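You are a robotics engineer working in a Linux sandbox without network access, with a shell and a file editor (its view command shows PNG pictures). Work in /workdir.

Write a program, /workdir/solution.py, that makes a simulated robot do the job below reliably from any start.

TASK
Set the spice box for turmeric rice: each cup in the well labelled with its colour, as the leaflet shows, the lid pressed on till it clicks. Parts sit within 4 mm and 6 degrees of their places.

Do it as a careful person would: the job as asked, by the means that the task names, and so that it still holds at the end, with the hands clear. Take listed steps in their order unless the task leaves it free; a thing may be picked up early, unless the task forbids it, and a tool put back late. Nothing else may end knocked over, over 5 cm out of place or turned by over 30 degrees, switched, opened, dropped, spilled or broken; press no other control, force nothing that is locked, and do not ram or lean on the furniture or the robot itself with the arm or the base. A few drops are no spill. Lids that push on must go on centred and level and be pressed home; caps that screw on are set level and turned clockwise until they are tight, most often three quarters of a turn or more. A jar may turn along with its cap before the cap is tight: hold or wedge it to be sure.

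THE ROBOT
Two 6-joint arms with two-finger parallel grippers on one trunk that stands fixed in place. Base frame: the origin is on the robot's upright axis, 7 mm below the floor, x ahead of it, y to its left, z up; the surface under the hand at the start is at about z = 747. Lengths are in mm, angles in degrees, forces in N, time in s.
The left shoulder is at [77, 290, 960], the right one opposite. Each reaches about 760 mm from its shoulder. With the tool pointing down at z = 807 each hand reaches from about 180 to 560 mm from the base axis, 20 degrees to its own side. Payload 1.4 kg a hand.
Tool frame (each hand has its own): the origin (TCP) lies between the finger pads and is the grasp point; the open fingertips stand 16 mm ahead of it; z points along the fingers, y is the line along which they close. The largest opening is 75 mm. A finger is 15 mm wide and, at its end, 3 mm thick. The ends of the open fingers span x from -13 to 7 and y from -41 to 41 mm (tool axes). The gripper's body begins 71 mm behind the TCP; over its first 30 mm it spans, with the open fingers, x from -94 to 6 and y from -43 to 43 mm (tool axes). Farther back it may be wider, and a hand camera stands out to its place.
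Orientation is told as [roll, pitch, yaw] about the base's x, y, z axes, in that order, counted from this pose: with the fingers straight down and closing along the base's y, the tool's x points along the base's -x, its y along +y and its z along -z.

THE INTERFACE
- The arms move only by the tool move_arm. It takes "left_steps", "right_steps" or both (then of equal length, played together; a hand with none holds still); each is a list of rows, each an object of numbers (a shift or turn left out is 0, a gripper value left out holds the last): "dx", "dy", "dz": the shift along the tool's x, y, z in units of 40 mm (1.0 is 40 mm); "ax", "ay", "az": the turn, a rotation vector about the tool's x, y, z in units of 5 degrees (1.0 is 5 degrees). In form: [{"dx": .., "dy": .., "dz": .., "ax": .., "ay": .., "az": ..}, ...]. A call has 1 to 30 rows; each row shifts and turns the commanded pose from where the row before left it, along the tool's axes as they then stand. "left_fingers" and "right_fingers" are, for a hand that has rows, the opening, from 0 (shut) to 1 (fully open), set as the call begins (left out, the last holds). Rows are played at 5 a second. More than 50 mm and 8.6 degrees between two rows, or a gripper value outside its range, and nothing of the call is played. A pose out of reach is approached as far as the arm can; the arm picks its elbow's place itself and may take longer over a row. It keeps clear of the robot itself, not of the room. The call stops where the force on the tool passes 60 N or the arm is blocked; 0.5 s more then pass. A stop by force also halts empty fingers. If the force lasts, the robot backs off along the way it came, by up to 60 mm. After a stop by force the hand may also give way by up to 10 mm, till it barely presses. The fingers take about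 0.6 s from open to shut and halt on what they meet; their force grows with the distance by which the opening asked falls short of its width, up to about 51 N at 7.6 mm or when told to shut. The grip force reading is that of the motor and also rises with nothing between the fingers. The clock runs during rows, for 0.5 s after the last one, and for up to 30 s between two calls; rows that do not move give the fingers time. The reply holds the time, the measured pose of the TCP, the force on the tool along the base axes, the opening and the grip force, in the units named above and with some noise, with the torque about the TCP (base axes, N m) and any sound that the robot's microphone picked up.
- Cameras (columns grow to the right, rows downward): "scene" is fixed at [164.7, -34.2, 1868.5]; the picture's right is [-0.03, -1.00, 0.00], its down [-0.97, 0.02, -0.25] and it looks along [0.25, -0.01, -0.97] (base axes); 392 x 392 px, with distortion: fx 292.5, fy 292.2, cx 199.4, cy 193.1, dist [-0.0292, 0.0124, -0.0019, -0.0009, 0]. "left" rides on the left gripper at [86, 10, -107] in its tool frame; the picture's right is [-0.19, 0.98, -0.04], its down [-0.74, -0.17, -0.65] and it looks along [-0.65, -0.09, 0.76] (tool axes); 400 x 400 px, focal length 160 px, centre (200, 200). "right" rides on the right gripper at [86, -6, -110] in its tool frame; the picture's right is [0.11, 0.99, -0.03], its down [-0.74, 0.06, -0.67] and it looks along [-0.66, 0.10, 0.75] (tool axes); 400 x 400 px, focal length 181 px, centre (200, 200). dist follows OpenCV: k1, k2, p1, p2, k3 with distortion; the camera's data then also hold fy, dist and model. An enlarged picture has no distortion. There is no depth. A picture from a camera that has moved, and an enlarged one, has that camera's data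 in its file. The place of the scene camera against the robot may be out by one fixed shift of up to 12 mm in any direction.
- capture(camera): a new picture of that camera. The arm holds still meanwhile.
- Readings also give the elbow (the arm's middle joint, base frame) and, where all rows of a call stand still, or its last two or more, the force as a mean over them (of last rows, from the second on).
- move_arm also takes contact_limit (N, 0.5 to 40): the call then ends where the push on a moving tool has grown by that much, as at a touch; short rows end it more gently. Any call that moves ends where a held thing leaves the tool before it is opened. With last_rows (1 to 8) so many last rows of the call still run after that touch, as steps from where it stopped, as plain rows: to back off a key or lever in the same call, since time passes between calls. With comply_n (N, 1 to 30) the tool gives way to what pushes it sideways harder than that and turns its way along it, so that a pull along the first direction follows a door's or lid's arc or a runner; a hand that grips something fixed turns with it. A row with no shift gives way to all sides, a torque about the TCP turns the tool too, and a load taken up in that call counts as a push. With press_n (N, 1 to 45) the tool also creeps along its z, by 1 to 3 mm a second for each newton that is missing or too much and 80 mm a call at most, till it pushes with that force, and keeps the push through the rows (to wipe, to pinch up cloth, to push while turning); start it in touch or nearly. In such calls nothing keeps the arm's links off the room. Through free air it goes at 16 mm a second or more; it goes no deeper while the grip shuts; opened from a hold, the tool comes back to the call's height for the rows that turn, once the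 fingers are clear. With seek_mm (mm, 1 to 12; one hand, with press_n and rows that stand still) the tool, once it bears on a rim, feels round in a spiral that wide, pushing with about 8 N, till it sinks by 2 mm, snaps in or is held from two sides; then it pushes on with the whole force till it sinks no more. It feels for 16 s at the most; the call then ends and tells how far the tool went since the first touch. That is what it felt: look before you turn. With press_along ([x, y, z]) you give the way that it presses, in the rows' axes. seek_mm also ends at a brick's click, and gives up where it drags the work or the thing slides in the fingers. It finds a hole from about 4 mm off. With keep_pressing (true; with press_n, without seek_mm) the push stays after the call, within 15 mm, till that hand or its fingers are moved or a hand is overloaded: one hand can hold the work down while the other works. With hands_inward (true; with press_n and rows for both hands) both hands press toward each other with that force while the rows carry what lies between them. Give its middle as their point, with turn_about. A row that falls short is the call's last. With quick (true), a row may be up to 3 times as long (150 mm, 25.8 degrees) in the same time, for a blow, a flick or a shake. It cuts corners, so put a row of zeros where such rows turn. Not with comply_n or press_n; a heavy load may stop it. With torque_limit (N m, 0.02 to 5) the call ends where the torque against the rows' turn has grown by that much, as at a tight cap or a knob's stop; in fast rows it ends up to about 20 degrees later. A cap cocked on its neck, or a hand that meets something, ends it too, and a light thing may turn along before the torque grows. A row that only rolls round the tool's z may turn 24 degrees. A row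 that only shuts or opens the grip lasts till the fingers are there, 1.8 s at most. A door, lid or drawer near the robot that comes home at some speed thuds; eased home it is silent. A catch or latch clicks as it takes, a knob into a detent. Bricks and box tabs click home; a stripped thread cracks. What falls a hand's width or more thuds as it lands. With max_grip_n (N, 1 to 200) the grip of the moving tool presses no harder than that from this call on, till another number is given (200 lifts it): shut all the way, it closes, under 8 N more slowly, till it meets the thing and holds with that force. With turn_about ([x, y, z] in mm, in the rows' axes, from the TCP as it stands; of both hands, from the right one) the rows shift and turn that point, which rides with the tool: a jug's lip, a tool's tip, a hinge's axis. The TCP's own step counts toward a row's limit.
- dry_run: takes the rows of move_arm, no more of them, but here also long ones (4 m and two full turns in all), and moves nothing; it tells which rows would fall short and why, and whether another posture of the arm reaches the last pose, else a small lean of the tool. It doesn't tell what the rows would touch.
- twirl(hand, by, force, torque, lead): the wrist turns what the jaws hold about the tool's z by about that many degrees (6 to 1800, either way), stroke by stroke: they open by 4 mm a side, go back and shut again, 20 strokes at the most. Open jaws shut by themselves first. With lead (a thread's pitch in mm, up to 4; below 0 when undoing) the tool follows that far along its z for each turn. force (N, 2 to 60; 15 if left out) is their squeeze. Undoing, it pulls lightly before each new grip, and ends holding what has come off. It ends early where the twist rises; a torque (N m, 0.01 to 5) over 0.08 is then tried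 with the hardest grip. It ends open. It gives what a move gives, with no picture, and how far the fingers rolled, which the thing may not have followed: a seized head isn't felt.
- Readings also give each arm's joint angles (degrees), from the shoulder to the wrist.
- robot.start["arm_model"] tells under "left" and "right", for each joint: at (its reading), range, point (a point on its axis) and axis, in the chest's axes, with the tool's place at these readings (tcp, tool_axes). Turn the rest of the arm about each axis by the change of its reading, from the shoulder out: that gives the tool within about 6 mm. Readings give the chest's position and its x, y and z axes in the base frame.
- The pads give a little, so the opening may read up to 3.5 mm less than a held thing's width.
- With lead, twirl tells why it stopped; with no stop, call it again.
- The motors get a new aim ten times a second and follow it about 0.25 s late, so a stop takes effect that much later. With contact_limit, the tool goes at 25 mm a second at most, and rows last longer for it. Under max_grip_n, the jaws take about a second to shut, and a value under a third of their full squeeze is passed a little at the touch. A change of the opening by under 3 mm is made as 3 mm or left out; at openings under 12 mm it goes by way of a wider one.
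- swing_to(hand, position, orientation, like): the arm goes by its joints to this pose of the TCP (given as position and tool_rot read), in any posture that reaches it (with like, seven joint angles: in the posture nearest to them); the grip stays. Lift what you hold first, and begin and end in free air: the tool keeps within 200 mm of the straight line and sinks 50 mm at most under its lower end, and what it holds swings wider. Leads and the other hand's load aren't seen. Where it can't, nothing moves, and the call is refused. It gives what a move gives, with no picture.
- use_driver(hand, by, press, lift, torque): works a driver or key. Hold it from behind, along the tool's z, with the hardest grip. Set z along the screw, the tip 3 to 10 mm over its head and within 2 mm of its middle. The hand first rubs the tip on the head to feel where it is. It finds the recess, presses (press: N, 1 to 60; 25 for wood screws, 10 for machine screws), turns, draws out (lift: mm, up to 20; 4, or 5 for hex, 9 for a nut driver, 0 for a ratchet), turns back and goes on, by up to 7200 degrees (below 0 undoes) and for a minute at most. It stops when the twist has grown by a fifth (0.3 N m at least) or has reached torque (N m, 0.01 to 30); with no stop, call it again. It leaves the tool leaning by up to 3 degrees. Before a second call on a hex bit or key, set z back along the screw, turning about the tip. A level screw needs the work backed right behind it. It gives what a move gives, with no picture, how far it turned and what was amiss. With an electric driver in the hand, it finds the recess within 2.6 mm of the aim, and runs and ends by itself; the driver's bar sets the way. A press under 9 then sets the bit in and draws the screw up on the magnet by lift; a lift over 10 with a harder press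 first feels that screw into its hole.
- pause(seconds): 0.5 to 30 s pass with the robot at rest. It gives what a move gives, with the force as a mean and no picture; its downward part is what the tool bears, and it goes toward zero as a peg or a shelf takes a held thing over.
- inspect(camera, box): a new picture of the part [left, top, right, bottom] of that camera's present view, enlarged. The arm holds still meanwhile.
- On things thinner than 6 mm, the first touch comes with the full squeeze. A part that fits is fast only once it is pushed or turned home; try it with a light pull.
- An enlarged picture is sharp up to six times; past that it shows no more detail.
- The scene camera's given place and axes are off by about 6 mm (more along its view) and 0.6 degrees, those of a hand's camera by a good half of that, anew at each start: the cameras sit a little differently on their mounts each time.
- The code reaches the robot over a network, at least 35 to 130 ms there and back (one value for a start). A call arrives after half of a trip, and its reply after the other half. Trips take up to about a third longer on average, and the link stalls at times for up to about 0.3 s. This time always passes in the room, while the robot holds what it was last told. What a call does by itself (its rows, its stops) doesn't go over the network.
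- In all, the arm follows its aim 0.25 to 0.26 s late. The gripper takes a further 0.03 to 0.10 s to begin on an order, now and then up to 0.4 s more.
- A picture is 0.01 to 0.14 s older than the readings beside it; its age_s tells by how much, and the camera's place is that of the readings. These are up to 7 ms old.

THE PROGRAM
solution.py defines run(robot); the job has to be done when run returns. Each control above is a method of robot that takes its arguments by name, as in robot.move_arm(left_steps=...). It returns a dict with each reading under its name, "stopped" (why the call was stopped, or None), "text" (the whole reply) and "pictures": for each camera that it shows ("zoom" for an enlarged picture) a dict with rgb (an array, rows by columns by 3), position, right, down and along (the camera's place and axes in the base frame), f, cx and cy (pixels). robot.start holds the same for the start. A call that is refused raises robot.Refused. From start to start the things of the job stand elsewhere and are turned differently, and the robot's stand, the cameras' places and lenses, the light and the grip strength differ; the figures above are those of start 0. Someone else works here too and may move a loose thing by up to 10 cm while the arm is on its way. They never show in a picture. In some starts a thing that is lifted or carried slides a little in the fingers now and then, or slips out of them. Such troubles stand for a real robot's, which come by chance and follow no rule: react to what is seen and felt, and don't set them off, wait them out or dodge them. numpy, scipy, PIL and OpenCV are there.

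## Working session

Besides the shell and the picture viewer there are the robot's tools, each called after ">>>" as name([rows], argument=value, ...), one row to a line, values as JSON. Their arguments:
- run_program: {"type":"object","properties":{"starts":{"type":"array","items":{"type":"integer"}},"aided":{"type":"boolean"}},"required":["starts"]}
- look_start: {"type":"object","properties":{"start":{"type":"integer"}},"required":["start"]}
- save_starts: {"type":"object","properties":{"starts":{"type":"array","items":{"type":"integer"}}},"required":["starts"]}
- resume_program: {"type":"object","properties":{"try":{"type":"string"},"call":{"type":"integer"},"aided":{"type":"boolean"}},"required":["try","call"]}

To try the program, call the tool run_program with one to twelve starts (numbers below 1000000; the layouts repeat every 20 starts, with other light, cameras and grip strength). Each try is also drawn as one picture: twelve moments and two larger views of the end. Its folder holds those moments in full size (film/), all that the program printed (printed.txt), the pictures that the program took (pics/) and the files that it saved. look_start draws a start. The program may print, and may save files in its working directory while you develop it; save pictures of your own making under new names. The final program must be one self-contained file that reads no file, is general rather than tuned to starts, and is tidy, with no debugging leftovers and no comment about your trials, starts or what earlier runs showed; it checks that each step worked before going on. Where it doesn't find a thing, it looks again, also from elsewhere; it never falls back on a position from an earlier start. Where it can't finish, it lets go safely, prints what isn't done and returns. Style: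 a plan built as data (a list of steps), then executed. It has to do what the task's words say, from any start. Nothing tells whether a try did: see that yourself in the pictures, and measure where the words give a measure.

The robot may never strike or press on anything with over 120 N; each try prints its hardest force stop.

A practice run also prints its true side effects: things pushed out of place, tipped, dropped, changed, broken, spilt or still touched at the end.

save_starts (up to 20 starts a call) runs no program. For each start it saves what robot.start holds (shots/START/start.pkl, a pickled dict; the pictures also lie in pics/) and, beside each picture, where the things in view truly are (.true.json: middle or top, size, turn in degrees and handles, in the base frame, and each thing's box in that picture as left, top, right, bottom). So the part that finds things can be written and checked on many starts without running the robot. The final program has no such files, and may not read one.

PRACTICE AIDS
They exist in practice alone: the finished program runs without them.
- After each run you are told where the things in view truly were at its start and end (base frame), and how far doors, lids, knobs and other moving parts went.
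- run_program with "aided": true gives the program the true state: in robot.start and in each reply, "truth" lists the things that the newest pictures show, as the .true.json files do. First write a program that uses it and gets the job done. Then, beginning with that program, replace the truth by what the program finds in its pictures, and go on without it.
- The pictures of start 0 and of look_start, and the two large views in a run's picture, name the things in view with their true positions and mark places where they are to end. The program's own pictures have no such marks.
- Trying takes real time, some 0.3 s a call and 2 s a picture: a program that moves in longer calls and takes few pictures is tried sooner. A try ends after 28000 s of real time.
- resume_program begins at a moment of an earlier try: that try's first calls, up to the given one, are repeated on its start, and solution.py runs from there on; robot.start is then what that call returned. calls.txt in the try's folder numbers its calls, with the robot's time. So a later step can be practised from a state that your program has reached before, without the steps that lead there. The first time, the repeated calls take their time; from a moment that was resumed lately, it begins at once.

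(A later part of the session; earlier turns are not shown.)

```bash
cd /workdir && cat src/c_arm.py
```

```text
# ---------------------------------------------------------------- the arms
# Joints, in radians: swing, shoulder (from upright), elbow (from straight), wrist pitch, wrist
# yaw and roll.

SHOULDER_OUT, UPPER_ARM, FOREARM, WRIST, HAND, CRANK = 20.0, 264.0, 252.3, 74.0, 166.3, 44.0
JOINT_MIN = np.radians([-100, -80, 12, -70, -80, -115])
JOINT_MAX = np.radians([100, 112, 150, 99.5, 80, 115])
JOINT_FRICTION = np.radians([0.03, 0.2, 0.05, 0.1, 0.06, 0.05])  # how far a joint trails its aim
JOINT_STIFFNESS = np.array([80e3, 80e3, 80e3, 10e3, 10e3, 10e3])  # N mm per radian
TURN_WEIGHTS = np.array([1, 1, 1, 60, 60, 60])  # weighs mm of shift against radians of turn
CROSSBAR_X, CROSSBAR_Z = 177.0, 872.0  # front and top of the bar that carries the arms
FULL_OPENING = 75.0


def forward(joints):
    """The tool's pose, from the shoulder's axis, at these joint angles."""
    swing, shoulder, elbow, pitch, yaw, roll = joints
    out, side = level(swing), level(swing + np.pi / 2)
    upper, fore, wrist = (np.sin(a) * out + np.cos(a) * UP
                          for a in np.cumsum([shoulder, elbow, pitch]))
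    z, normal = np.cos(yaw) * wrist + np.sin(yaw) * side, np.cross(side, wrist)
    x = np.cos(roll) * normal + np.sin(roll) * np.cross(z, normal)
    return from_axes(SHOULDER_OUT * out + UPPER_ARM * upper + FOREARM * fore + WRIST * wrist
                     + HAND * z + CRANK * x, x, z)


def backward(poses):
    """The joint angles for tool poses from the shoulder's axis; out of reach the elbow is straight."""
    x, z = poses[..., :3, 0], poses[..., :3, 2]
    hand = poses[..., :3, 3] - HAND * z - CRANK * x
    swing = np.arctan2(hand[..., 1], hand[..., 0])
    out, side = level(swing), level(swing + np.pi / 2)
    yaw = np.arcsin(np.clip((z * side).sum(axis=-1), -1, 1))
    slope = np.arctan2((z * out).sum(axis=-1), z[..., 2]) % (2 * np.pi)
    normal = np.cos(slope)[..., None] * out - np.sin(slope)[..., None] * UP
    roll = np.arctan2((np.cross(normal, x) * z).sum(axis=-1), (normal * x).sum(axis=-1))
    ahead = length(hand[..., :2]) - WRIST * np.sin(slope) - SHOULDER_OUT
    above = hand[..., 2] - WRIST * np.cos(slope)
    elbow = np.arccos(np.clip((ahead ** 2 + above ** 2 - UPPER_ARM ** 2 - FOREARM ** 2)
                              / (2 * UPPER_ARM * FOREARM), -1, 1))
    shoulder = np.arctan2(ahead, above) - np.arctan2(FOREARM * np.sin(elbow),
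                                                     UPPER_ARM + FOREARM * np.cos(elbow))
    return np.stack([swing, shoulder, elbow, slope - shoulder - elbow, yaw, roll], axis=-1)


def row_between(first, second):
    step = inverse(first) @ second
    values = np.r_[step[:3, 3] / 40, np.degrees(turn_between(np.eye(4), step)) / 5]
    return dict(zip(("dx", "dy", "dz", "ax", "ay", "az"), map(float, values)))


def close_by(first, second):
    return length((second - first)[:3, 3]) < 6 and np.degrees(length(turn_between(first, second))) < 2.5


class Arm:
    """One arm with its camera. Poses are true ones: the readings with the joint offsets added."""

    def __init__(self, robot, name):
        self.robot, self.name = robot, name
        axis = robot.start["arm_model"][name]["point"][0]
        self.base = np.array([axis[0], axis[1], 0.0]) + robot.start["chest position"]
        self.outward = np.sign(axis[1])
        self.offsets = np.zeros(6)      # true joint angles less those read
        self.mount_error = np.eye(4)    # true camera pose from the one given
        self.trim = np.zeros(6)         # what the aim needs on top of a goal to get there
        self.strain = np.zeros(6)       # what it needs on top of that to push
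        self.drift = np.zeros(6)        # the way each joint last went
        self.heard = ""
        self.held = None                # pose of what the hand holds, in the tool frame
        self.read(robot.start)
        self.aim = self.motor_pose      # the commanded pose
        self.goal = self.joints         # the joint readings last asked for
        self.mount = inverse(self.motor_pose) @ given_pose(robot.start["pictures"][name])

    def read(self, reply):
        turn = Rotation.from_euler("xyz", reply[self.name + "_tool_rot"], degrees=True)
        self.motor_pose = frame(reply[self.name + "_position"], turn.as_rotvec()) @ frame(turn=(0, np.pi, 0))
        self.joints = backward(shifted(self.motor_pose, -self.base))
        self.opening = reply[self.name + "_width"]
        self.force = np.array(reply[self.name + "_contact_force"])
        self.heard += " ".join(line for line in reply["text"].splitlines() if line.startswith("heard"))

    def pose_at(self, joints):
        return shifted(forward(joints + self.offsets), self.base)

    def joints_for(self, poses):
        return backward(shifted(poses, -self.base)) - self.offsets

    @property
    def pose(self):
        return self.pose_at(self.joints)

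    @property
    def target(self):
        return self.pose_at(self.goal)

    def heading_to(self, point):
        return np.arctan2(point[1] - self.base[1], point[0] - self.base[0])

    def distance_to(self, points):
        return length(points[..., :2] - self.base[:2])

    def leeway(self, poses):
        """Degrees to the nearest joint limit at each pose; below zero it is out of reach."""
        joints = self.joints_for(poses)
        elbow = joints[..., 2] + self.offsets[2] - JOINT_MIN[2]
        angle = np.minimum(np.minimum(joints - JOINT_MIN, JOINT_MAX - joints).min(axis=-1), elbow)
        corners = [(x, y, -70, 1) for x in (6, -94) for y in (-62, 62)] + [self.mount[:, 3] + (23, 0, 0, 0)]
        corners = poses @ np.transpose(corners)
        clear = ((corners[..., 0, :] > CROSSBAR_X) | (corners[..., 2, :] > CROSSBAR_Z)).all(axis=-1)
        return np.where(clear, np.degrees(angle), -1.0)

    def levers(self, point):
        """For each joint, how a radian of it shifts a point that rides with the tool, and turns it."""
        pose = self.pose
        nudged = [self.pose_at(self.joints + nudge) for nudge in 1e-4 * np.eye(6)]
        return 1e4 * np.array([np.r_[apply(after @ inverse(pose), point) - point, turn_between(pose, after)]
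                               for after in nudged])

    def bearing(self):
        """The force with which the hand leans on something below it, judged by how it trails its goal."""
        softness = (self.levers(self.pose[:3, 3])[:, 2] ** 2 / JOINT_STIFFNESS).sum()
        return ((self.pose - self.target)[2, 3] - 3.0) / softness

    def joint_step(self, joints, pose):
        """The change of these joint readings that leads to a pose.

        For a pose close by it is damped, so that no joints work against each other: with the arm
        stretched, the hand would jerk when one of them sticks.
        """
        start = self.pose_at(joints)
        if not close_by(start, pose):
            return self.joints_for(pose) - joints
        levers = self.levers(self.pose[:3, 3]) * TURN_WEIGHTS
        error = np.r_[(pose - start)[:3, 3], turn_between(start, pose)] * TURN_WEIGHTS
        return np.linalg.solve(levers @ levers.T + np.diag((0.2 * length(levers)) ** 2), levers @ error)

    # -- moving

    def path(self, end, stride):
        """Joint readings along an arc round the shoulder, drawn in wherever it is out of reach."""
        start = self.target
        if close_by(start, end):
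            return [self.goal + self.joint_step(self.goal, end)]
        first, last = self.heading_to(start[:3, 3]), self.heading_to(end[:3, 3])
        near, far = (frame(turn=-a * UP) @ shifted(pose, -self.base)
                     for a, pose in ((first, start), (last, end)))
        turn = turn_between(near, far)
        degrees = np.degrees(length(turn) + abs(last - first))
        count = int(np.ceil(max(length(end[:3, 3] - start[:3, 3]) / stride, degrees / 5, 1)))
        path = []
        for share in (1 - np.cos(np.pi * np.arange(1, count + 1) / count)) / 2:
            heading = first + share * (last - first)
            between = frame(near[:3, 3] + share * (far - near)[:3, 3], share * turn) @ shifted(near, -near[:3, 3])
            pose = frame(self.base, heading * UP) @ between
            options = shifted(np.tile(pose, (60, 1, 1)), -2.0 * np.arange(60)[:, None] * level(heading))
            within = self.joints_for(options[np.argmax(self.leeway(options) >= 0)])
            path.append(np.clip(within, JOINT_MIN, JOINT_MAX))
        return path

    def head_on(self, change):
        self.drift = np.where(np.abs(change) > 3e-4, np.sign(change), self.drift)

    def play(self, path, rest=1, opening=None, **options):
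        """Send the arm through these joint readings; then it stands still for some rows."""
        rows = []
        for joints in path:
            self.head_on(joints - self.goal)
            aim = shifted(forward(joints + self.trim + self.strain + JOINT_FRICTION * self.drift), self.base)
            shift, turn = aim[:3, 3] - self.aim[:3, 3], turn_between(self.aim, aim)
            pieces = int(max(length(shift) / 48, np.degrees(length(turn)) / 8.3)) + 1
            for _ in range(pieces):
                after = frame(self.aim[:3, 3] + shift / pieces, turn / pieces) @ shifted(self.aim, -self.aim[:3, 3])
                rows.append(row_between(self.aim, after))
                self.aim = after
            self.goal = joints
        rows += [{"dx": 0.0}] * rest
        if opening is not None:
            options[self.name + "_fingers"] = float(np.clip(opening / FULL_OPENING, 0, 1))
        for first in range(0, len(rows), 30):
            try:
                reply = self.robot.move_arm(**{self.name + "_steps": rows[first:first + 30]}, **options)
                self.read(reply)
                halt = reply["stopped"] or ("short" in reply["text"] and "out of reach")
            except self.robot.Refused as refusal:
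                halt = refusal
            if halt:
                self.aim, self.goal = self.motor_pose, self.joints
                self.trim = self.strain = np.zeros(6)
                raise Trouble(f"the {self.name} arm was stopped: {halt}")

    def move(self, pose, stride=28.0, rest=1, opening=None):
        self.play(self.path(pose, stride), rest, opening)

    def learn(self, most=0.1):
        """Take up what the soft joints have left undone of the last move."""
        change = 0.8 * self.joint_step(self.joints, self.target)
        self.head_on(change)
        self.trim = np.clip(self.trim + change, -most, most)

    def push(self, force, point=None):
        """Lean with a force at a point, by aiming each joint as far beyond as its spring needs."""
        self.goal, self.drift = self.goal + self.joint_step(self.goal, self.pose), np.zeros(6)
        self.strain = self.levers(self.pose[:3, 3] if point is None else point)[:, :3] @ force / JOINT_STIFFNESS
        self.play([self.goal], rest=2)

    def relax(self):
        """Ask for no more than to stay where the hand is."""
        self.push(np.zeros(3))

    def settle(self, pose, within=1.0, stride=15.0, tries=5):
        """Move to a pose in free air and correct until the readings are there."""
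        for _ in range(tries):
            self.move(pose, stride)
            if length((self.pose - pose)[:3, 3] * (1, 1, 0.4)) < within:
                return
            self.learn()

    def rise_to(self, z, stride=15.0):
        if self.target[2, 3] < z - 1:
            self.move(at_height(self.target, z), stride, rest=0)

    def travel(self, pose, safe_z, opening=None):
        """Go up to a safe height, over, and down to the pose."""
        self.rise_to(safe_z)
        self.move(at_height(pose, max(pose[2, 3], safe_z)), opening=opening)
        if pose[2, 3] < safe_z:
            self.move(pose, 15.0)

    def park(self, safe_z):
        heading = self.outward * np.radians(25)
        home = tool_pose(self.base + 240 * level(heading) + 20 * UP, heading, np.radians(5))
        if length((self.target - home)[:3, 3]) > 5:
            self.travel(home, safe_z)

    def open_to(self, opening):
        self.play([], 3, opening)

    def shut(self, newtons):
        self.play([], 2, 0.0, max_grip_n=newtons)

    # -- looking

    def look(self, foot=None, radius=None, height=None):
        """A picture of this hand's camera: all of its view, or enlarged round an upright cylinder."""
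        whole = self.robot.start["pictures"][self.name]
        size = whole["rgb"].shape[0]
        half = size / 2
        if foot is not None:
            rims = np.vstack([circle(foot + z * UP, radius, 16)[:, :3] for z in (0, height)])
            rims = apply(inverse(self.pose @ self.mount @ self.mount_error), rims)
            pixels = (whole["cx"], whole["cy"]) + whole["f"] * rims[:, :2] / np.maximum(rims[:, 2:], 1)
            low, high = np.clip([pixels.min(axis=0), pixels.max(axis=0)], 0, size)
            half = int(max((high - low).max() / 2, size / 11))
        if half > 0.45 * size:
            picture = self.robot.capture(camera=self.name)["pictures"][self.name]
        else:
            column, row = (int(v) for v in np.clip((low + high) / 2, half, size - half))
            box = [column - half, row - half, column + half, row + half]
            picture = self.robot.inspect(camera=self.name, box=box)["pictures"]["zoom"]
        self.joints = backward(shifted(given_pose(picture) @ inverse(self.mount), -self.base))
        return View(picture, self.pose @ self.mount @ self.mount_error, self.pose, self.opening)

    def viewpoint(self, point, distance, slant, turn, safe_z):
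        """The reachable pose nearest to a wished view of a point: from that far, slanted that many
        degrees from overhead, and from that many degrees round it."""
        slants = np.arange(15, 63, 3) if self.held is None else 196 - lean_of(self.target)
        far, slants, turns = np.meshgrid(distance + np.arange(-100, 260, 20), slants,
                                         turn * np.linspace(0, 1, 6))
        headings = self.heading_to(point) + np.radians(turns)
        sight = tool_pose(point, headings, np.radians(slants))[..., :3, 2]
        poses = tool_pose(point - far[..., None] * sight, headings, np.radians(slants - 16))
        poses = shifted(poses, -poses[..., :3, :3] @ self.mount[:3, 3])
        usable = (self.leeway(poses) > 8) & (poses[..., 2, 3] >= safe_z) & (poses[..., 0, 3] > 250)
        cost = np.abs(slants - slant) + 0.4 * np.abs(turns - turn) + 0.1 * np.abs(far - distance) + 1e3 * ~usable
        return poses[np.unravel_index(cost.argmin(), cost.shape)] if usable.any() else None


def given_pose(picture):
    axes = np.column_stack([picture["right"], picture["down"], picture["along"]])
    return frame(picture["position"], Rotation.from_matrix(axes).as_rotvec())


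Sighting = namedtuple("Sighting", "arm joints box size")  # box: its pose from the camera at that size


def calibrate(arms, sightings, box, size, size_spread):
    """Find the joint offsets and camera mounts under which all sightings show one level box.

    Sets them in the arms; returns the box's pose, the parts' size and the worst misfit in mm.
    """
    spread = np.r_[np.radians([1, 1, 1, 3, 3, 3]), 2.0, 2.0, 2.5, np.radians([0.3, 0.3, 0.3])]
    heading = np.arctan2(box[1, 0], box[0, 0])

    def unpack(values):
        for arm, own in zip(arms, values[5:].reshape(len(arms), 12) * spread):
            arm.offsets, arm.mount_error = own[:6], frame(own[6:9], own[9:])
        return (frame(box[:3, 3] + values[:3], (heading + np.radians(values[3])) * UP),
                size * (1 + size_spread * values[4]))

    def misfits(values):
        pose, true_size = unpack(values)
        rows = []
        for arm, joints, seen, assumed in sightings:
            seen = shifted(seen, seen[:3, 3] * (true_size / assumed - 1))
            seen = arm.pose_at(joints) @ arm.mount @ arm.mount_error @ seen
            rows.append(np.r_[(seen - pose)[:3, 3], 4 * np.degrees(turn_between(pose, seen))])
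        return np.array(rows)

    values = least_squares(lambda v: np.r_[misfits(v).ravel() / 0.8, v[4:]], np.zeros(5 + 12 * len(arms))).x
    return *unpack(values), np.abs(misfits(values)).max()
```

```bash
cd /workdir && cat src/d_scene.py src/e_reach.py
```

```text
# ---------------------------------------------------------------- what is on the table

# The least share of a drawing that has to be found in a picture.
NEW_BOX_SUPPORT, BOX_SUPPORT, NEW_CUP_SUPPORT, CUP_SUPPORT, LID_SUPPORT = 0.66, 0.56, 0.68, 0.42, 0.6
GAUGE_VIEWS = ((290, 22, 0), (230, 38, 60), (200, 52, 0), (230, 38, -60))  # distance, slant, turn
MAP_CELL = 5
LONGEST_SLIDE = 15  # of a part down between the fingers


class Scene:
    """What the hand cameras have found out about the things on the table."""

    def __init__(self, robot):
        self.arms = [Arm(robot, "left"), Arm(robot, "right")]
        self.size, self.table_z, self.safe_z = 1.0, ROUGH_TABLE_Z, ROUGH_TABLE_Z + 125
        self.box = self.lid = None
        self.well_of = {}       # spice: its well, in the box's proportions
        self.seated = {}        # spice: foot of its seated cup, in the box's proportions
        self.loose = {}         # spice: pose of a cup that stands anywhere else
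        self.in_hand = None     # the spice whose cup was last taken, or "lid"
        self.grips_used = []    # (spice, grip) for each time that a cup was reached for
        self.offers = 0         # how often the cup in hand has been brought to its well
        self.clicked = False    # whether the lid has been heard to click
        self.bare = np.zeros(table_grid(0, MAP_CELL).shape[:2], bool)

    @property
    def holder(self):
        return next((arm for arm in self.arms if arm.held is not None), None)

    def lose(self, arm):
        """Take note that what a hand held has fallen, most likely straight down."""
        below = frame(at_height(arm.pose @ arm.held, self.table_z)[:3, 3])
        if self.in_hand == "lid":
            self.lid = below
        else:
            self.loose[self.in_hand] = below
        arm.held = None

    def in_box(self, foot, box=None):
        return (self.box if box is None else box) @ frame(foot * self.size)

    def over_box(self, point):
        return length((point - self.box[:3, 3])[:2]) < BOX_R * self.size

    def seated_tubes(self):
        return [cup_tube(self.in_box(foot), self.size) for foot in self.seated.values()]

    def box_tubes(self, box):
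        return [Tube(box, BOX_INNER_R * self.size, BOX_R * self.size, 0.0, BOX_H * self.size)]

    def obstacles(self, but=None):
        """Upright tubes that stand for the table and all the parts but one."""
        tubes = [Tube(frame(self.table_z * UP), -1e4, 1e4, 0.0, 3.0)]
        tubes += [cup_tube(pose, self.size) for spice, pose in self.loose.items() if spice != but]
        if but != "box":
            tubes += self.box_tubes(self.box) + self.seated_tubes()
        if but != "lid" and self.lid is not None:
            tubes += lid_tubes(self.lid, self.size)
        return tubes

    def box_drawing(self, cover=()):
        return Drawing(partial(box_outline, feet=list(self.seated.values())), self.size, cover)

    def cover_of_box(self, arm):
        """The tubes by which the lid or the loose cups may block a hand's view of the box."""
        poses = dict(self.loose, lid=self.lid)
        if arm.held is not None:
            poses[self.in_hand] = arm.pose @ arm.held
        tubes = [cup_tube(poses[spice], self.size, less=-1.5)._replace(bottom=-1.5) for spice in self.loose]
        return tubes + (lid_tubes(poses["lid"], self.size) if self.in_hand == "lid" else [])

    def bring(self, arm, pose, opening=None):
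        """Take a hand to a pose, with the other one out of its way."""
        for other in self.arms:
            if other is not arm:
                other.park(self.safe_z)
        arm.travel(pose, self.safe_z, opening)

    def bare_round(self, radius):
        """For each cell of the map, the share of a disc round it that is bare table."""
        return correlate(self.bare, ring_kernel(-MAP_CELL, radius, MAP_CELL)[0])

    def free_spots(self):
        """Poses on bare table, handy for both arms, where a cup can stand for a new grip."""
        grid = table_grid(self.table_z, MAP_CELL)
        room = distance_from(grid + 10 * UP, self.obstacles()[1:])
        farthest = np.maximum(*(arm.distance_to(grid) for arm in self.arms))
        score = np.minimum(room, 80) - 0.3 * np.abs(farthest - 440)
        usable = (self.bare_round(2 * CUP_R) > 0.99) & (room > 2 * CUP_R) & (grid[..., 0] > 280)
        return [frame(spot) for spot in peaks(np.where(usable, score, -1e3), grid, -1e2, 45, 8)]

    def box_can_slide(self, shift):
        """Whether the box would meet nothing but bare table on a way."""
        grid = table_grid(self.table_z, MAP_CELL)
        offsets = (grid - self.box[:3, 3])[..., :2]
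        along = np.clip(offsets @ shift[:2] / (shift @ shift), 0, 1)
        swept = length(offsets - along[..., None] * shift[:2]) < BOX_R * self.size + 8
        swept &= length(offsets) > BOX_R * self.size + 25
        return (swept & ~self.bare).sum() < 12 and distance_from(grid[swept], self.obstacles("box")[1:]).min() > 0

    # -- searching

    def overviews(self, hints, distance=370):
        """Wide views: of the hinted places from three sides, then of the whole table.

        Hints may be added meanwhile.
        """
        arms = [self.holder] if self.holder else self.arms
        sweep = [arm.base + 480 * level(np.radians(angle) * arm.outward)
                 for angle in (-10, 20, -45) for arm in arms[::-1]]
        wishes = [(place, 0) for place in sweep]
        for _ in range(12):
            while hints:
                place = hints.pop()
                wishes[:0] = [(place, turn) for turn in (0, 45, -45)]
            if not wishes:
                return
            place, turn = wishes.pop(0)
            place = np.r_[place[:2], self.table_z + 35]
            arm = min(arms, key=lambda arm: arm.distance_to(place))
            pose = arm.viewpoint(place, 240 if self.holder else distance, 21, turn, self.safe_z)
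            if pose is not None:
                self.bring(arm, pose, None if self.holder else FULL_OPENING)
                yield arm, self.wide_view(arm)

    def wide_view(self, arm):
        view = arm.look()
        self.bare |= bare_table(view, self.table_z, MAP_CELL)
        return view

    def fit_box_near(self, arm, top_middle):
        view = arm.look(top_middle - BOX_H * UP, 1.38 * BOX_R * self.size, BOX_H)
        feet = list(self.seated.values())
        return view, fit_unknown_box(view, top_middle, self.size, feet, self.cover_of_box(arm))

    def find_box(self):
        top = self.table_z + BOX_H * self.size
        if self.box is None:
            hints = wooden_rounds(self.arms[0].look(), top, hollow=False)[:1]
        else:
            hints = [self.box[:3, 3]]
        for arm, overview in self.overviews(hints):
            for middle in wooden_rounds(overview, top, hollow=False):
                view, fit = self.fit_box_near(arm, middle)
                if fit.support > NEW_BOX_SUPPORT and abs(fit.pose[2, 3] - self.table_z) < 70:
                    box = self.turned_as_labelled(view, fit.pose) if self.well_of else fit.pose
                    if box is not None:
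                        self.box = box
                        return
        raise Trouble("the box was not found")

    def turned_as_labelled(self, view, box):
        """Of the six ways that the box may be turned, the one it had, else the one that the colours tell."""
        def misfit(pose):
            seen, wanted = [], []
            for spice, well in self.well_of.items():
                filled = spice in self.seated
                points = apply(pose, self.size * disc(well + filled * (CUP_H - 2) * UP, LABEL_R - 4))
                cover = self.box_tubes(pose) + [cup_tube(self.in_box(foot, pose), self.size, less=3)
                                                for foot in self.seated.values()]
                colours = view.colours(points[~hidden(points, view.eye, cover)])
                if len(colours) > 20:
                    seen.append(tint(np.median(colours, axis=0), 100.0))
                    wanted.append((SPICE_COLOURS if filled else LABEL_COLOURS)[spice])
            return np.var(np.subtract(seen, wanted), axis=0).sum() if len(seen) > 5 else np.inf

        options = [box @ frame(turn=k * np.pi / 3 * UP) for k in range(6)]
        for pose in options:
            if abs(turn_between(self.box, pose)[2]) < np.radians(7):
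                return pose
        best = min(options, key=misfit)
        return best if misfit(best) < np.inf else None

    def gauge_arms(self):
        """Look at the box from several sides with each hand, and make their views agree."""
        self.find_box()
        sightings, box = [], self.box
        for arm in sorted(self.arms, key=lambda arm: arm.distance_to(box[:3, 3])):
            for wish in GAUGE_VIEWS:
                top = np.r_[box[:2, 3], self.table_z + BOX_H]
                pose = arm.viewpoint(top, *wish, self.safe_z)
                if pose is None:
                    continue
                self.bring(arm, pose)
                view, fit = self.fit_box_near(arm, top)
                if fit.support > NEW_BOX_SUPPORT:
                    sixths = np.round(turn_between(fit.pose, box)[2] / (np.pi / 3))
                    seen = inverse(view.camera) @ fit.pose @ frame(turn=sixths * np.pi / 3 * UP)
                    sightings.append(Sighting(arm, arm.joints, seen, self.size))
            if sum(sighting.arm is arm for sighting in sightings) < 3:
                raise Trouble(f"the {arm.name} hand lost sight of the box")
        self.box, size, misfit = calibrate(self.arms, sightings, box, self.size, 0.1)
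        if misfit > 5:
            raise Trouble("the views of the box don't agree")
        self.size, self.table_z = size, self.box[2, 3]
        self.safe_z = self.table_z + (BOX_H + CUP_H) * size + 24
        self.bare[:] = False

    def read_labels(self):
        """Learn which well is labelled for which spice."""
        costs = 0.0
        for arm, _ in self.overviews([self.box[:3, 3]]):
            view = arm.look(self.box[:3, 3], 1.1 * BOX_R * self.size, BOX_H)
            fit = self.box_drawing().locate(self.box, view, 10)
            if fit.support < NEW_BOX_SUPPORT:
                break
            tints = label_tints(view, fit.pose, self.size)
            if tints is not None:
                costs = costs + np.array([mismatch(seen, LABEL_COLOURS) for seen in tints])
                order, lead = best_assignment(costs)
                if lead > 0.15:
                    self.well_of = {SPICES[k]: well for k, well in zip(order, WELLS)}
                    return
        raise Trouble("the wells' labels could not be read")

    def find_lid(self):
        left = self.arms[0]
        hint = left.base + 470 * level(np.radians(12)) if self.lid is None else self.lid[:3, 3]
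        levels = (LID_H, LID_H + BOX_H) if self.in_hand == "lid" else (LID_H,)
        for arm, overview in self.overviews([hint]):
            for top in self.table_z + self.size * np.array(levels):
                for middle in wooden_rounds(overview, top, hollow=True) + wooden_rounds(overview, top, hollow=False):
                    view = arm.look(middle - LID_H * UP, 1.35 * LID_R * self.size, LID_H)
                    fit = fit_round(Drawing(lid_outline, self.size), view, middle, LID_H)
                    if fit.support > LID_SUPPORT and -15 < fit.pose[2, 3] - self.table_z < levels[-1] + 2:
                        self.lid = fit.pose
                        return
        raise Trouble("the lid was not found")

    def look_down_on_box(self):
        """Bring the nearer hand over the box, and tell which it is."""
        for arm, _ in self.overviews([self.box[:3, 3]], 240):
            return arm
        raise Trouble("no hand gets a view of the box")

    def map_table(self):
        """Look for bare table between the arms."""
        next(self.overviews([(self.arms[0].base + self.arms[1].base) / 2 + (300, 0, 0)]), None)

    def cup_under(self, arm, rim, cover):
        """The pose and the tint of the cup that seems to have its rim at a point, if there is one."""
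        view = arm.look(rim - CUP_H * UP, 2.0 * CUP_R, CUP_H)
        in_box = self.over_box(rim)
        foot_z = self.table_z + (FLOOR_H + 6 if in_box else 3)
        guess = frame(on_level(view.eye, rim, foot_z + CUP_H * self.size) - CUP_H * self.size * UP)
        fit = Drawing(cup_outline, self.size, cover).locate(guess, view, 15, 15 if in_box else 3)
        seen = spice_tint(view, fit.pose, self.size, cover)
        if fit.support < NEW_CUP_SUPPORT or abs(fit.pose[2, 3] - foot_z) > 22 or seen is None:
            return None
        return fit.pose if in_box else frame(on_level(view.eye, fit.pose[:3, 3], foot_z)), seen

    def find_cups(self):
        """Find all the cups that are not yet seated, and tell them apart."""
        wanted = [k for k, spice in enumerate(SPICES) if spice not in self.seated]
        hints = [np.mean(list(self.loose.values()), axis=0)[:3, 3]] if self.loose else []
        poses, costs = [], []
        for count, (arm, overview) in enumerate(self.overviews(hints)):
            rims = small_rounds(overview, self.table_z + CUP_H * self.size + 3, self.size)
            for rim in sorted(rims, key=lambda rim: length(rim - overview.eye)):
                cover = [cup_tube(pose, self.size) for pose in poses] + self.seated_tubes()
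                if distance_from(rim - 10 * UP, cover) > 12:
                    found = self.cup_under(arm, rim, cover + self.box_tubes(self.box))
                    if found:
                        poses.append(found[0])
                        costs.append(mismatch(found[1], SPICE_COLOURS)[wanted])
            if len(poses) >= len(wanted):
                order, _ = best_assignment(np.transpose(costs))
                self.loose = {SPICES[k]: poses[n] for k, n in zip(wanted, order)}
                return
            tubes = [cup_tube(pose, self.size) for pose in poses]
            missed = [pose for pose in self.loose.values() if distance_from(pose[:3, 3], tubes) > 0]
            if count == 0 and (missed or poses):
                hints.append(np.mean(missed or poses, axis=0)[:3, 3])
        raise Trouble(f"only {len(poses)} of {len(wanted)} cups were found standing")

    # -- looking closely

    def see_box(self, arm, reach=0.0):
        """Bring the box's pose up to date from where the hand is."""
        view = arm.look(self.box[:3, 3], BOX_R * self.size + 4 + reach, BOX_H * self.size)
        drawing = self.box_drawing(self.cover_of_box(arm))
        fit = drawing.locate(self.box, view, reach) if reach else drawing.fit(self.box, view, 2.0)
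        if fit.support < np.interp(length((fit.pose - self.box)[:3, 3]), (2, 12), (BOX_SUPPORT, NEW_BOX_SUPPORT)):
            raise Trouble("the box is not where it was")
        self.box = fit.pose

    def see_cup(self, arm, guess, reach, cover):
        sunk = 0 if arm.held is None else LONGEST_SLIDE
        view = arm.look(guess[:3, 3] - sunk / 2 * UP, 1.15 * CUP_R * self.size + reach,
                        1.1 * CUP_H * self.size + sunk / 2)
        fit = Drawing(cup_outline, self.size, cover).locate(guess, view, reach, 6.0, sunk)
        if fit.support < CUP_SUPPORT:
            raise Trouble("the cup is not where it was")
        return fit.pose

    def see_lid(self, arm, guess, reach):
        sunk = 0 if arm.held is None else LONGEST_SLIDE
        fit = Drawing(lid_outline, self.size).locate(guess, arm.look(), reach, sunk=sunk)
        if fit.support < LID_SUPPORT:
            raise Trouble("the lid is not where it was")
        return fit.pose


def best_assignment(costs):
    """The cheapest choice of a column for each row, and its lead over the next best."""
    rows, columns = linear_sum_assignment(costs)
    rivals = []
    for row, column in zip(rows, columns):
        barred = np.array(costs)
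        barred[row, column] = 1e3
        rivals.append(barred[linear_sum_assignment(barred)].sum())
    return columns, min(rivals) - costs[rows, columns].sum()


# ---------------------------------------------------------------- choosing how to hold things

PINCH = np.array([2.0, 0.0, 15.0])  # the tool's point that lies on the axis of what it holds
TILTS = np.radians(np.arange(0, 46, 3))
TURNS = np.radians(np.arange(-85, 86, 5))
CAMERA_ROOM = 24.0
CUP_BITES = {17.0: 0.0, 13.0: 0.8}  # how far the fingertips go below a rim, and the cost of that
KNOB_BITES = {23.0: 0.0}
WIDE_GAP, NARROW_GAP = 6.0, 2.5     # between an open finger and a cup, outside the box and in it
WALL_BITE, WALL_OPENING = 14.0, 21.0
REGRIP_COST = 1.5
WORST_WELL_COST = 5.0

Grip = namedtuple("Grip", "arm bite tilt")
Stance = namedtuple("Stance", "cost heading")


def pinching(point, heading, tilt):
    """Tool poses with the fingertips at a point."""
    poses = tool_pose(point, heading, tilt)
    return shifted(poses, -poses[..., :3, :3] @ PINCH)


def carrying(arm, seat, heading, above=0.0):
    """The tool's pose, at a heading, that has the held part upright over a seat."""
    tool = inverse(arm.held)
    jaws = (seat @ tool)[:3, 1]
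    return seat @ frame(above * UP, wrapped(heading - np.arctan2(-jaws[0], jaws[1])) * UP) @ tool


def finger_points(opening):
    """Points on the wedge-shaped fingers, in the tool frame."""
    return np.array([(x, side * (opening / 2 + y), 16 - back)
                     for back in (0, 5, 10, 13, 16, 19, 22, 25, 29, 35, 45, 60)
                     for x in np.linspace(-3 - 0.72 * back, 6.5, 3) for side in (-1, 1)
                     for y in (0, 3 + 0.25 * back + 0.2 * max(back - 23, 0))])


def distance_from(points, tubes):
    """How far each point is from the nearest of some upright tubes; below zero it is inside."""
    nearest = np.full(points.shape[:-1], 100.0)
    for tube in tubes:
        local = points - tube.pose[:3, 3]
        radius = length(local[..., :2])
        beside, above = np.maximum(tube.inner - radius, radius - tube.outer), local[..., 2] - tube.top
        outside = np.hypot(np.maximum(beside, 0), np.maximum(above, 0))
        nearest = np.minimum(nearest, outside + np.minimum(np.maximum(beside, above), 0))
    return nearest


def clearance(arm, poses, opening, tubes):
    """The room that the fingers and the camera have at each of a list of poses."""
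    points = np.vstack([arm.mount[:3, 3], finger_points(opening)])
    room = distance_from(points @ poses[:, :3, :3].transpose(0, 2, 1) + poses[:, None, :3, 3], tubes)
    room[:, 0] -= CAMERA_ROOM
    return room.min(axis=1)


def awkwardness(arm, poses, opening, tubes, margin=1.5):
    """A cost for working at each pose: infinite where the arm can't reach it or has no room."""
    leeway = np.minimum(arm.leeway(poses), arm.leeway(shifted(poses, 55 * UP)) + 3)
    reached = leeway > 3 + 2 * margin
    room = np.full(leeway.shape, -100.0)
    room[reached] = clearance(arm, poses[reached], opening, tubes)
    tilt = np.degrees(np.arccos(-poses[..., 2, 2]))
    cost = (0.15 * np.maximum(18 - leeway, 0) + np.maximum(4 - room, 0) + 0.1 * np.maximum(12 - room, 0)
            + 0.02 * np.abs(tilt - 12) + 0.1 * np.maximum(tilt - 24, 0))
    return np.where(room > margin, cost, np.inf)


def grips_at(scene, top, bites, opening, tubes):
    """The best stance for each grip by which a part can be held with its top at a point."""
    found = {}
    for arm in scene.arms:
        headings = arm.heading_to(top) + TURNS
        for bite, extra in bites.items():
            poses = pinching(top - bite * UP, headings, TILTS[:, None])
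            costs = awkwardness(arm, poses, opening, tubes) + 0.7 * np.abs(TURNS) + extra
            found.update({Grip(arm, bite, tilt): Stance(row.min(), headings[row.argmin()])
                          for tilt, row in zip(TILTS, costs) if row.min() < np.inf})
    return found


def stance_to_put(arm, seat, opening, tubes):
    """The best stance in which a hand can stand what it holds on a seat."""
    headings = arm.heading_to(seat[:3, 3]) + TURNS
    poses = np.array([carrying(arm, seat, heading) for heading in headings])
    costs = awkwardness(arm, poses, opening, tubes, margin=-0.5) + 0.7 * np.abs(TURNS)
    return Stance(costs.min(), headings[costs.argmin()])


def shared_grip(here, there):
    """The cost of the best grip that serves at two places, and that grip."""
    costs = {grip: here[grip].cost + there[grip].cost for grip in here if grip in there}
    grip = min(costs, key=costs.get, default=None)
    return costs.get(grip, np.inf), grip


def cup_opening(scene, cup):
    return 2 * (CUP_R * scene.size + (NARROW_GAP if scene.over_box(cup[:3, 3]) else WIDE_GAP))


def cup_grips(scene, spice, cup):
    top = apply(cup, CUP_H * scene.size * UP)
    return grips_at(scene, top, CUP_BITES, cup_opening(scene, cup), scene.obstacles(but=spice))


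def stations(scene, spice):
    """Where a cup may be put next, its well or a free spot, with the cost of going on from there."""
    well = scene.in_box(scene.well_of[spice])
    at_well = cup_grips(scene, spice, well)
    found = [(well, at_well, 0.0)]
    for spot in scene.free_spots():
        at_spot = cup_grips(scene, spice, spot)
        found.append((spot, at_spot, REGRIP_COST + shared_grip(at_spot, at_well)[0]))
    return found


def worst_well(scene, shift):
    """The cost of the hardest of the empty wells, if the box were shifted."""
    box, worst = shifted(scene.box, shift), 0.0
    cups = {spice: scene.in_box(well, box) for spice, well in scene.well_of.items()}
    for count, spice in enumerate(SPICES):
        if spice not in scene.seated:
            tubes = scene.box_tubes(box) + [cup_tube(cups[other], scene.size) for other in SPICES[:count]]
            grips = grips_at(scene, apply(cups[spice], CUP_H * scene.size * UP), CUP_BITES,
                             2 * (CUP_R * scene.size + NARROW_GAP), tubes)
            worst = max(worst, min((stance.cost for stance in grips.values()), default=np.inf))
    return worst


def wall_grip(scene):
    """The best way to pinch the box's wall: cost, grip, heading and the point on its top."""
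    rounds, sides, tilts = np.meshgrid(np.radians(np.arange(110, 251, 5)), (-1, 1), TILTS)
    tops = apply(scene.box, BOX_H * scene.size * UP) + scene.size * (BOX_R + BOX_INNER_R) / 2 * level(rounds)
    headings = wrapped(rounds + sides * np.pi / 2)
    poses = pinching(tops - WALL_BITE * UP, headings, tilts)
    costs = np.array([awkwardness(arm, poses, WALL_OPENING, scene.obstacles()) + np.abs(rounds - np.pi)
                      for arm in scene.arms])
    side, *best = np.unravel_index(costs.argmin(), costs.shape)
    tilt, heading, top = (values[tuple(best)] for values in (tilts, headings, tops))
    return costs.min(), Grip(scene.arms[side], WALL_BITE, tilt), heading, top


def plan_pull(scene):
    """The shortest free shift of the box that brings its wells within reach, and their cost then."""
    headings = np.linspace(*(arm.heading_to(scene.box[:3, 3]) for arm in scene.arms), 5)
    best = (np.inf, None)
    for distance in range(30, 211, 15):
        for shift in -distance * level(headings):
            if scene.box_can_slide(shift):
                best = min(best, (worst_well(scene, shift), shift), key=lambda option: option[0])
        if best[0] < 0.85 * WORST_WELL_COST:
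            break
    return best
```

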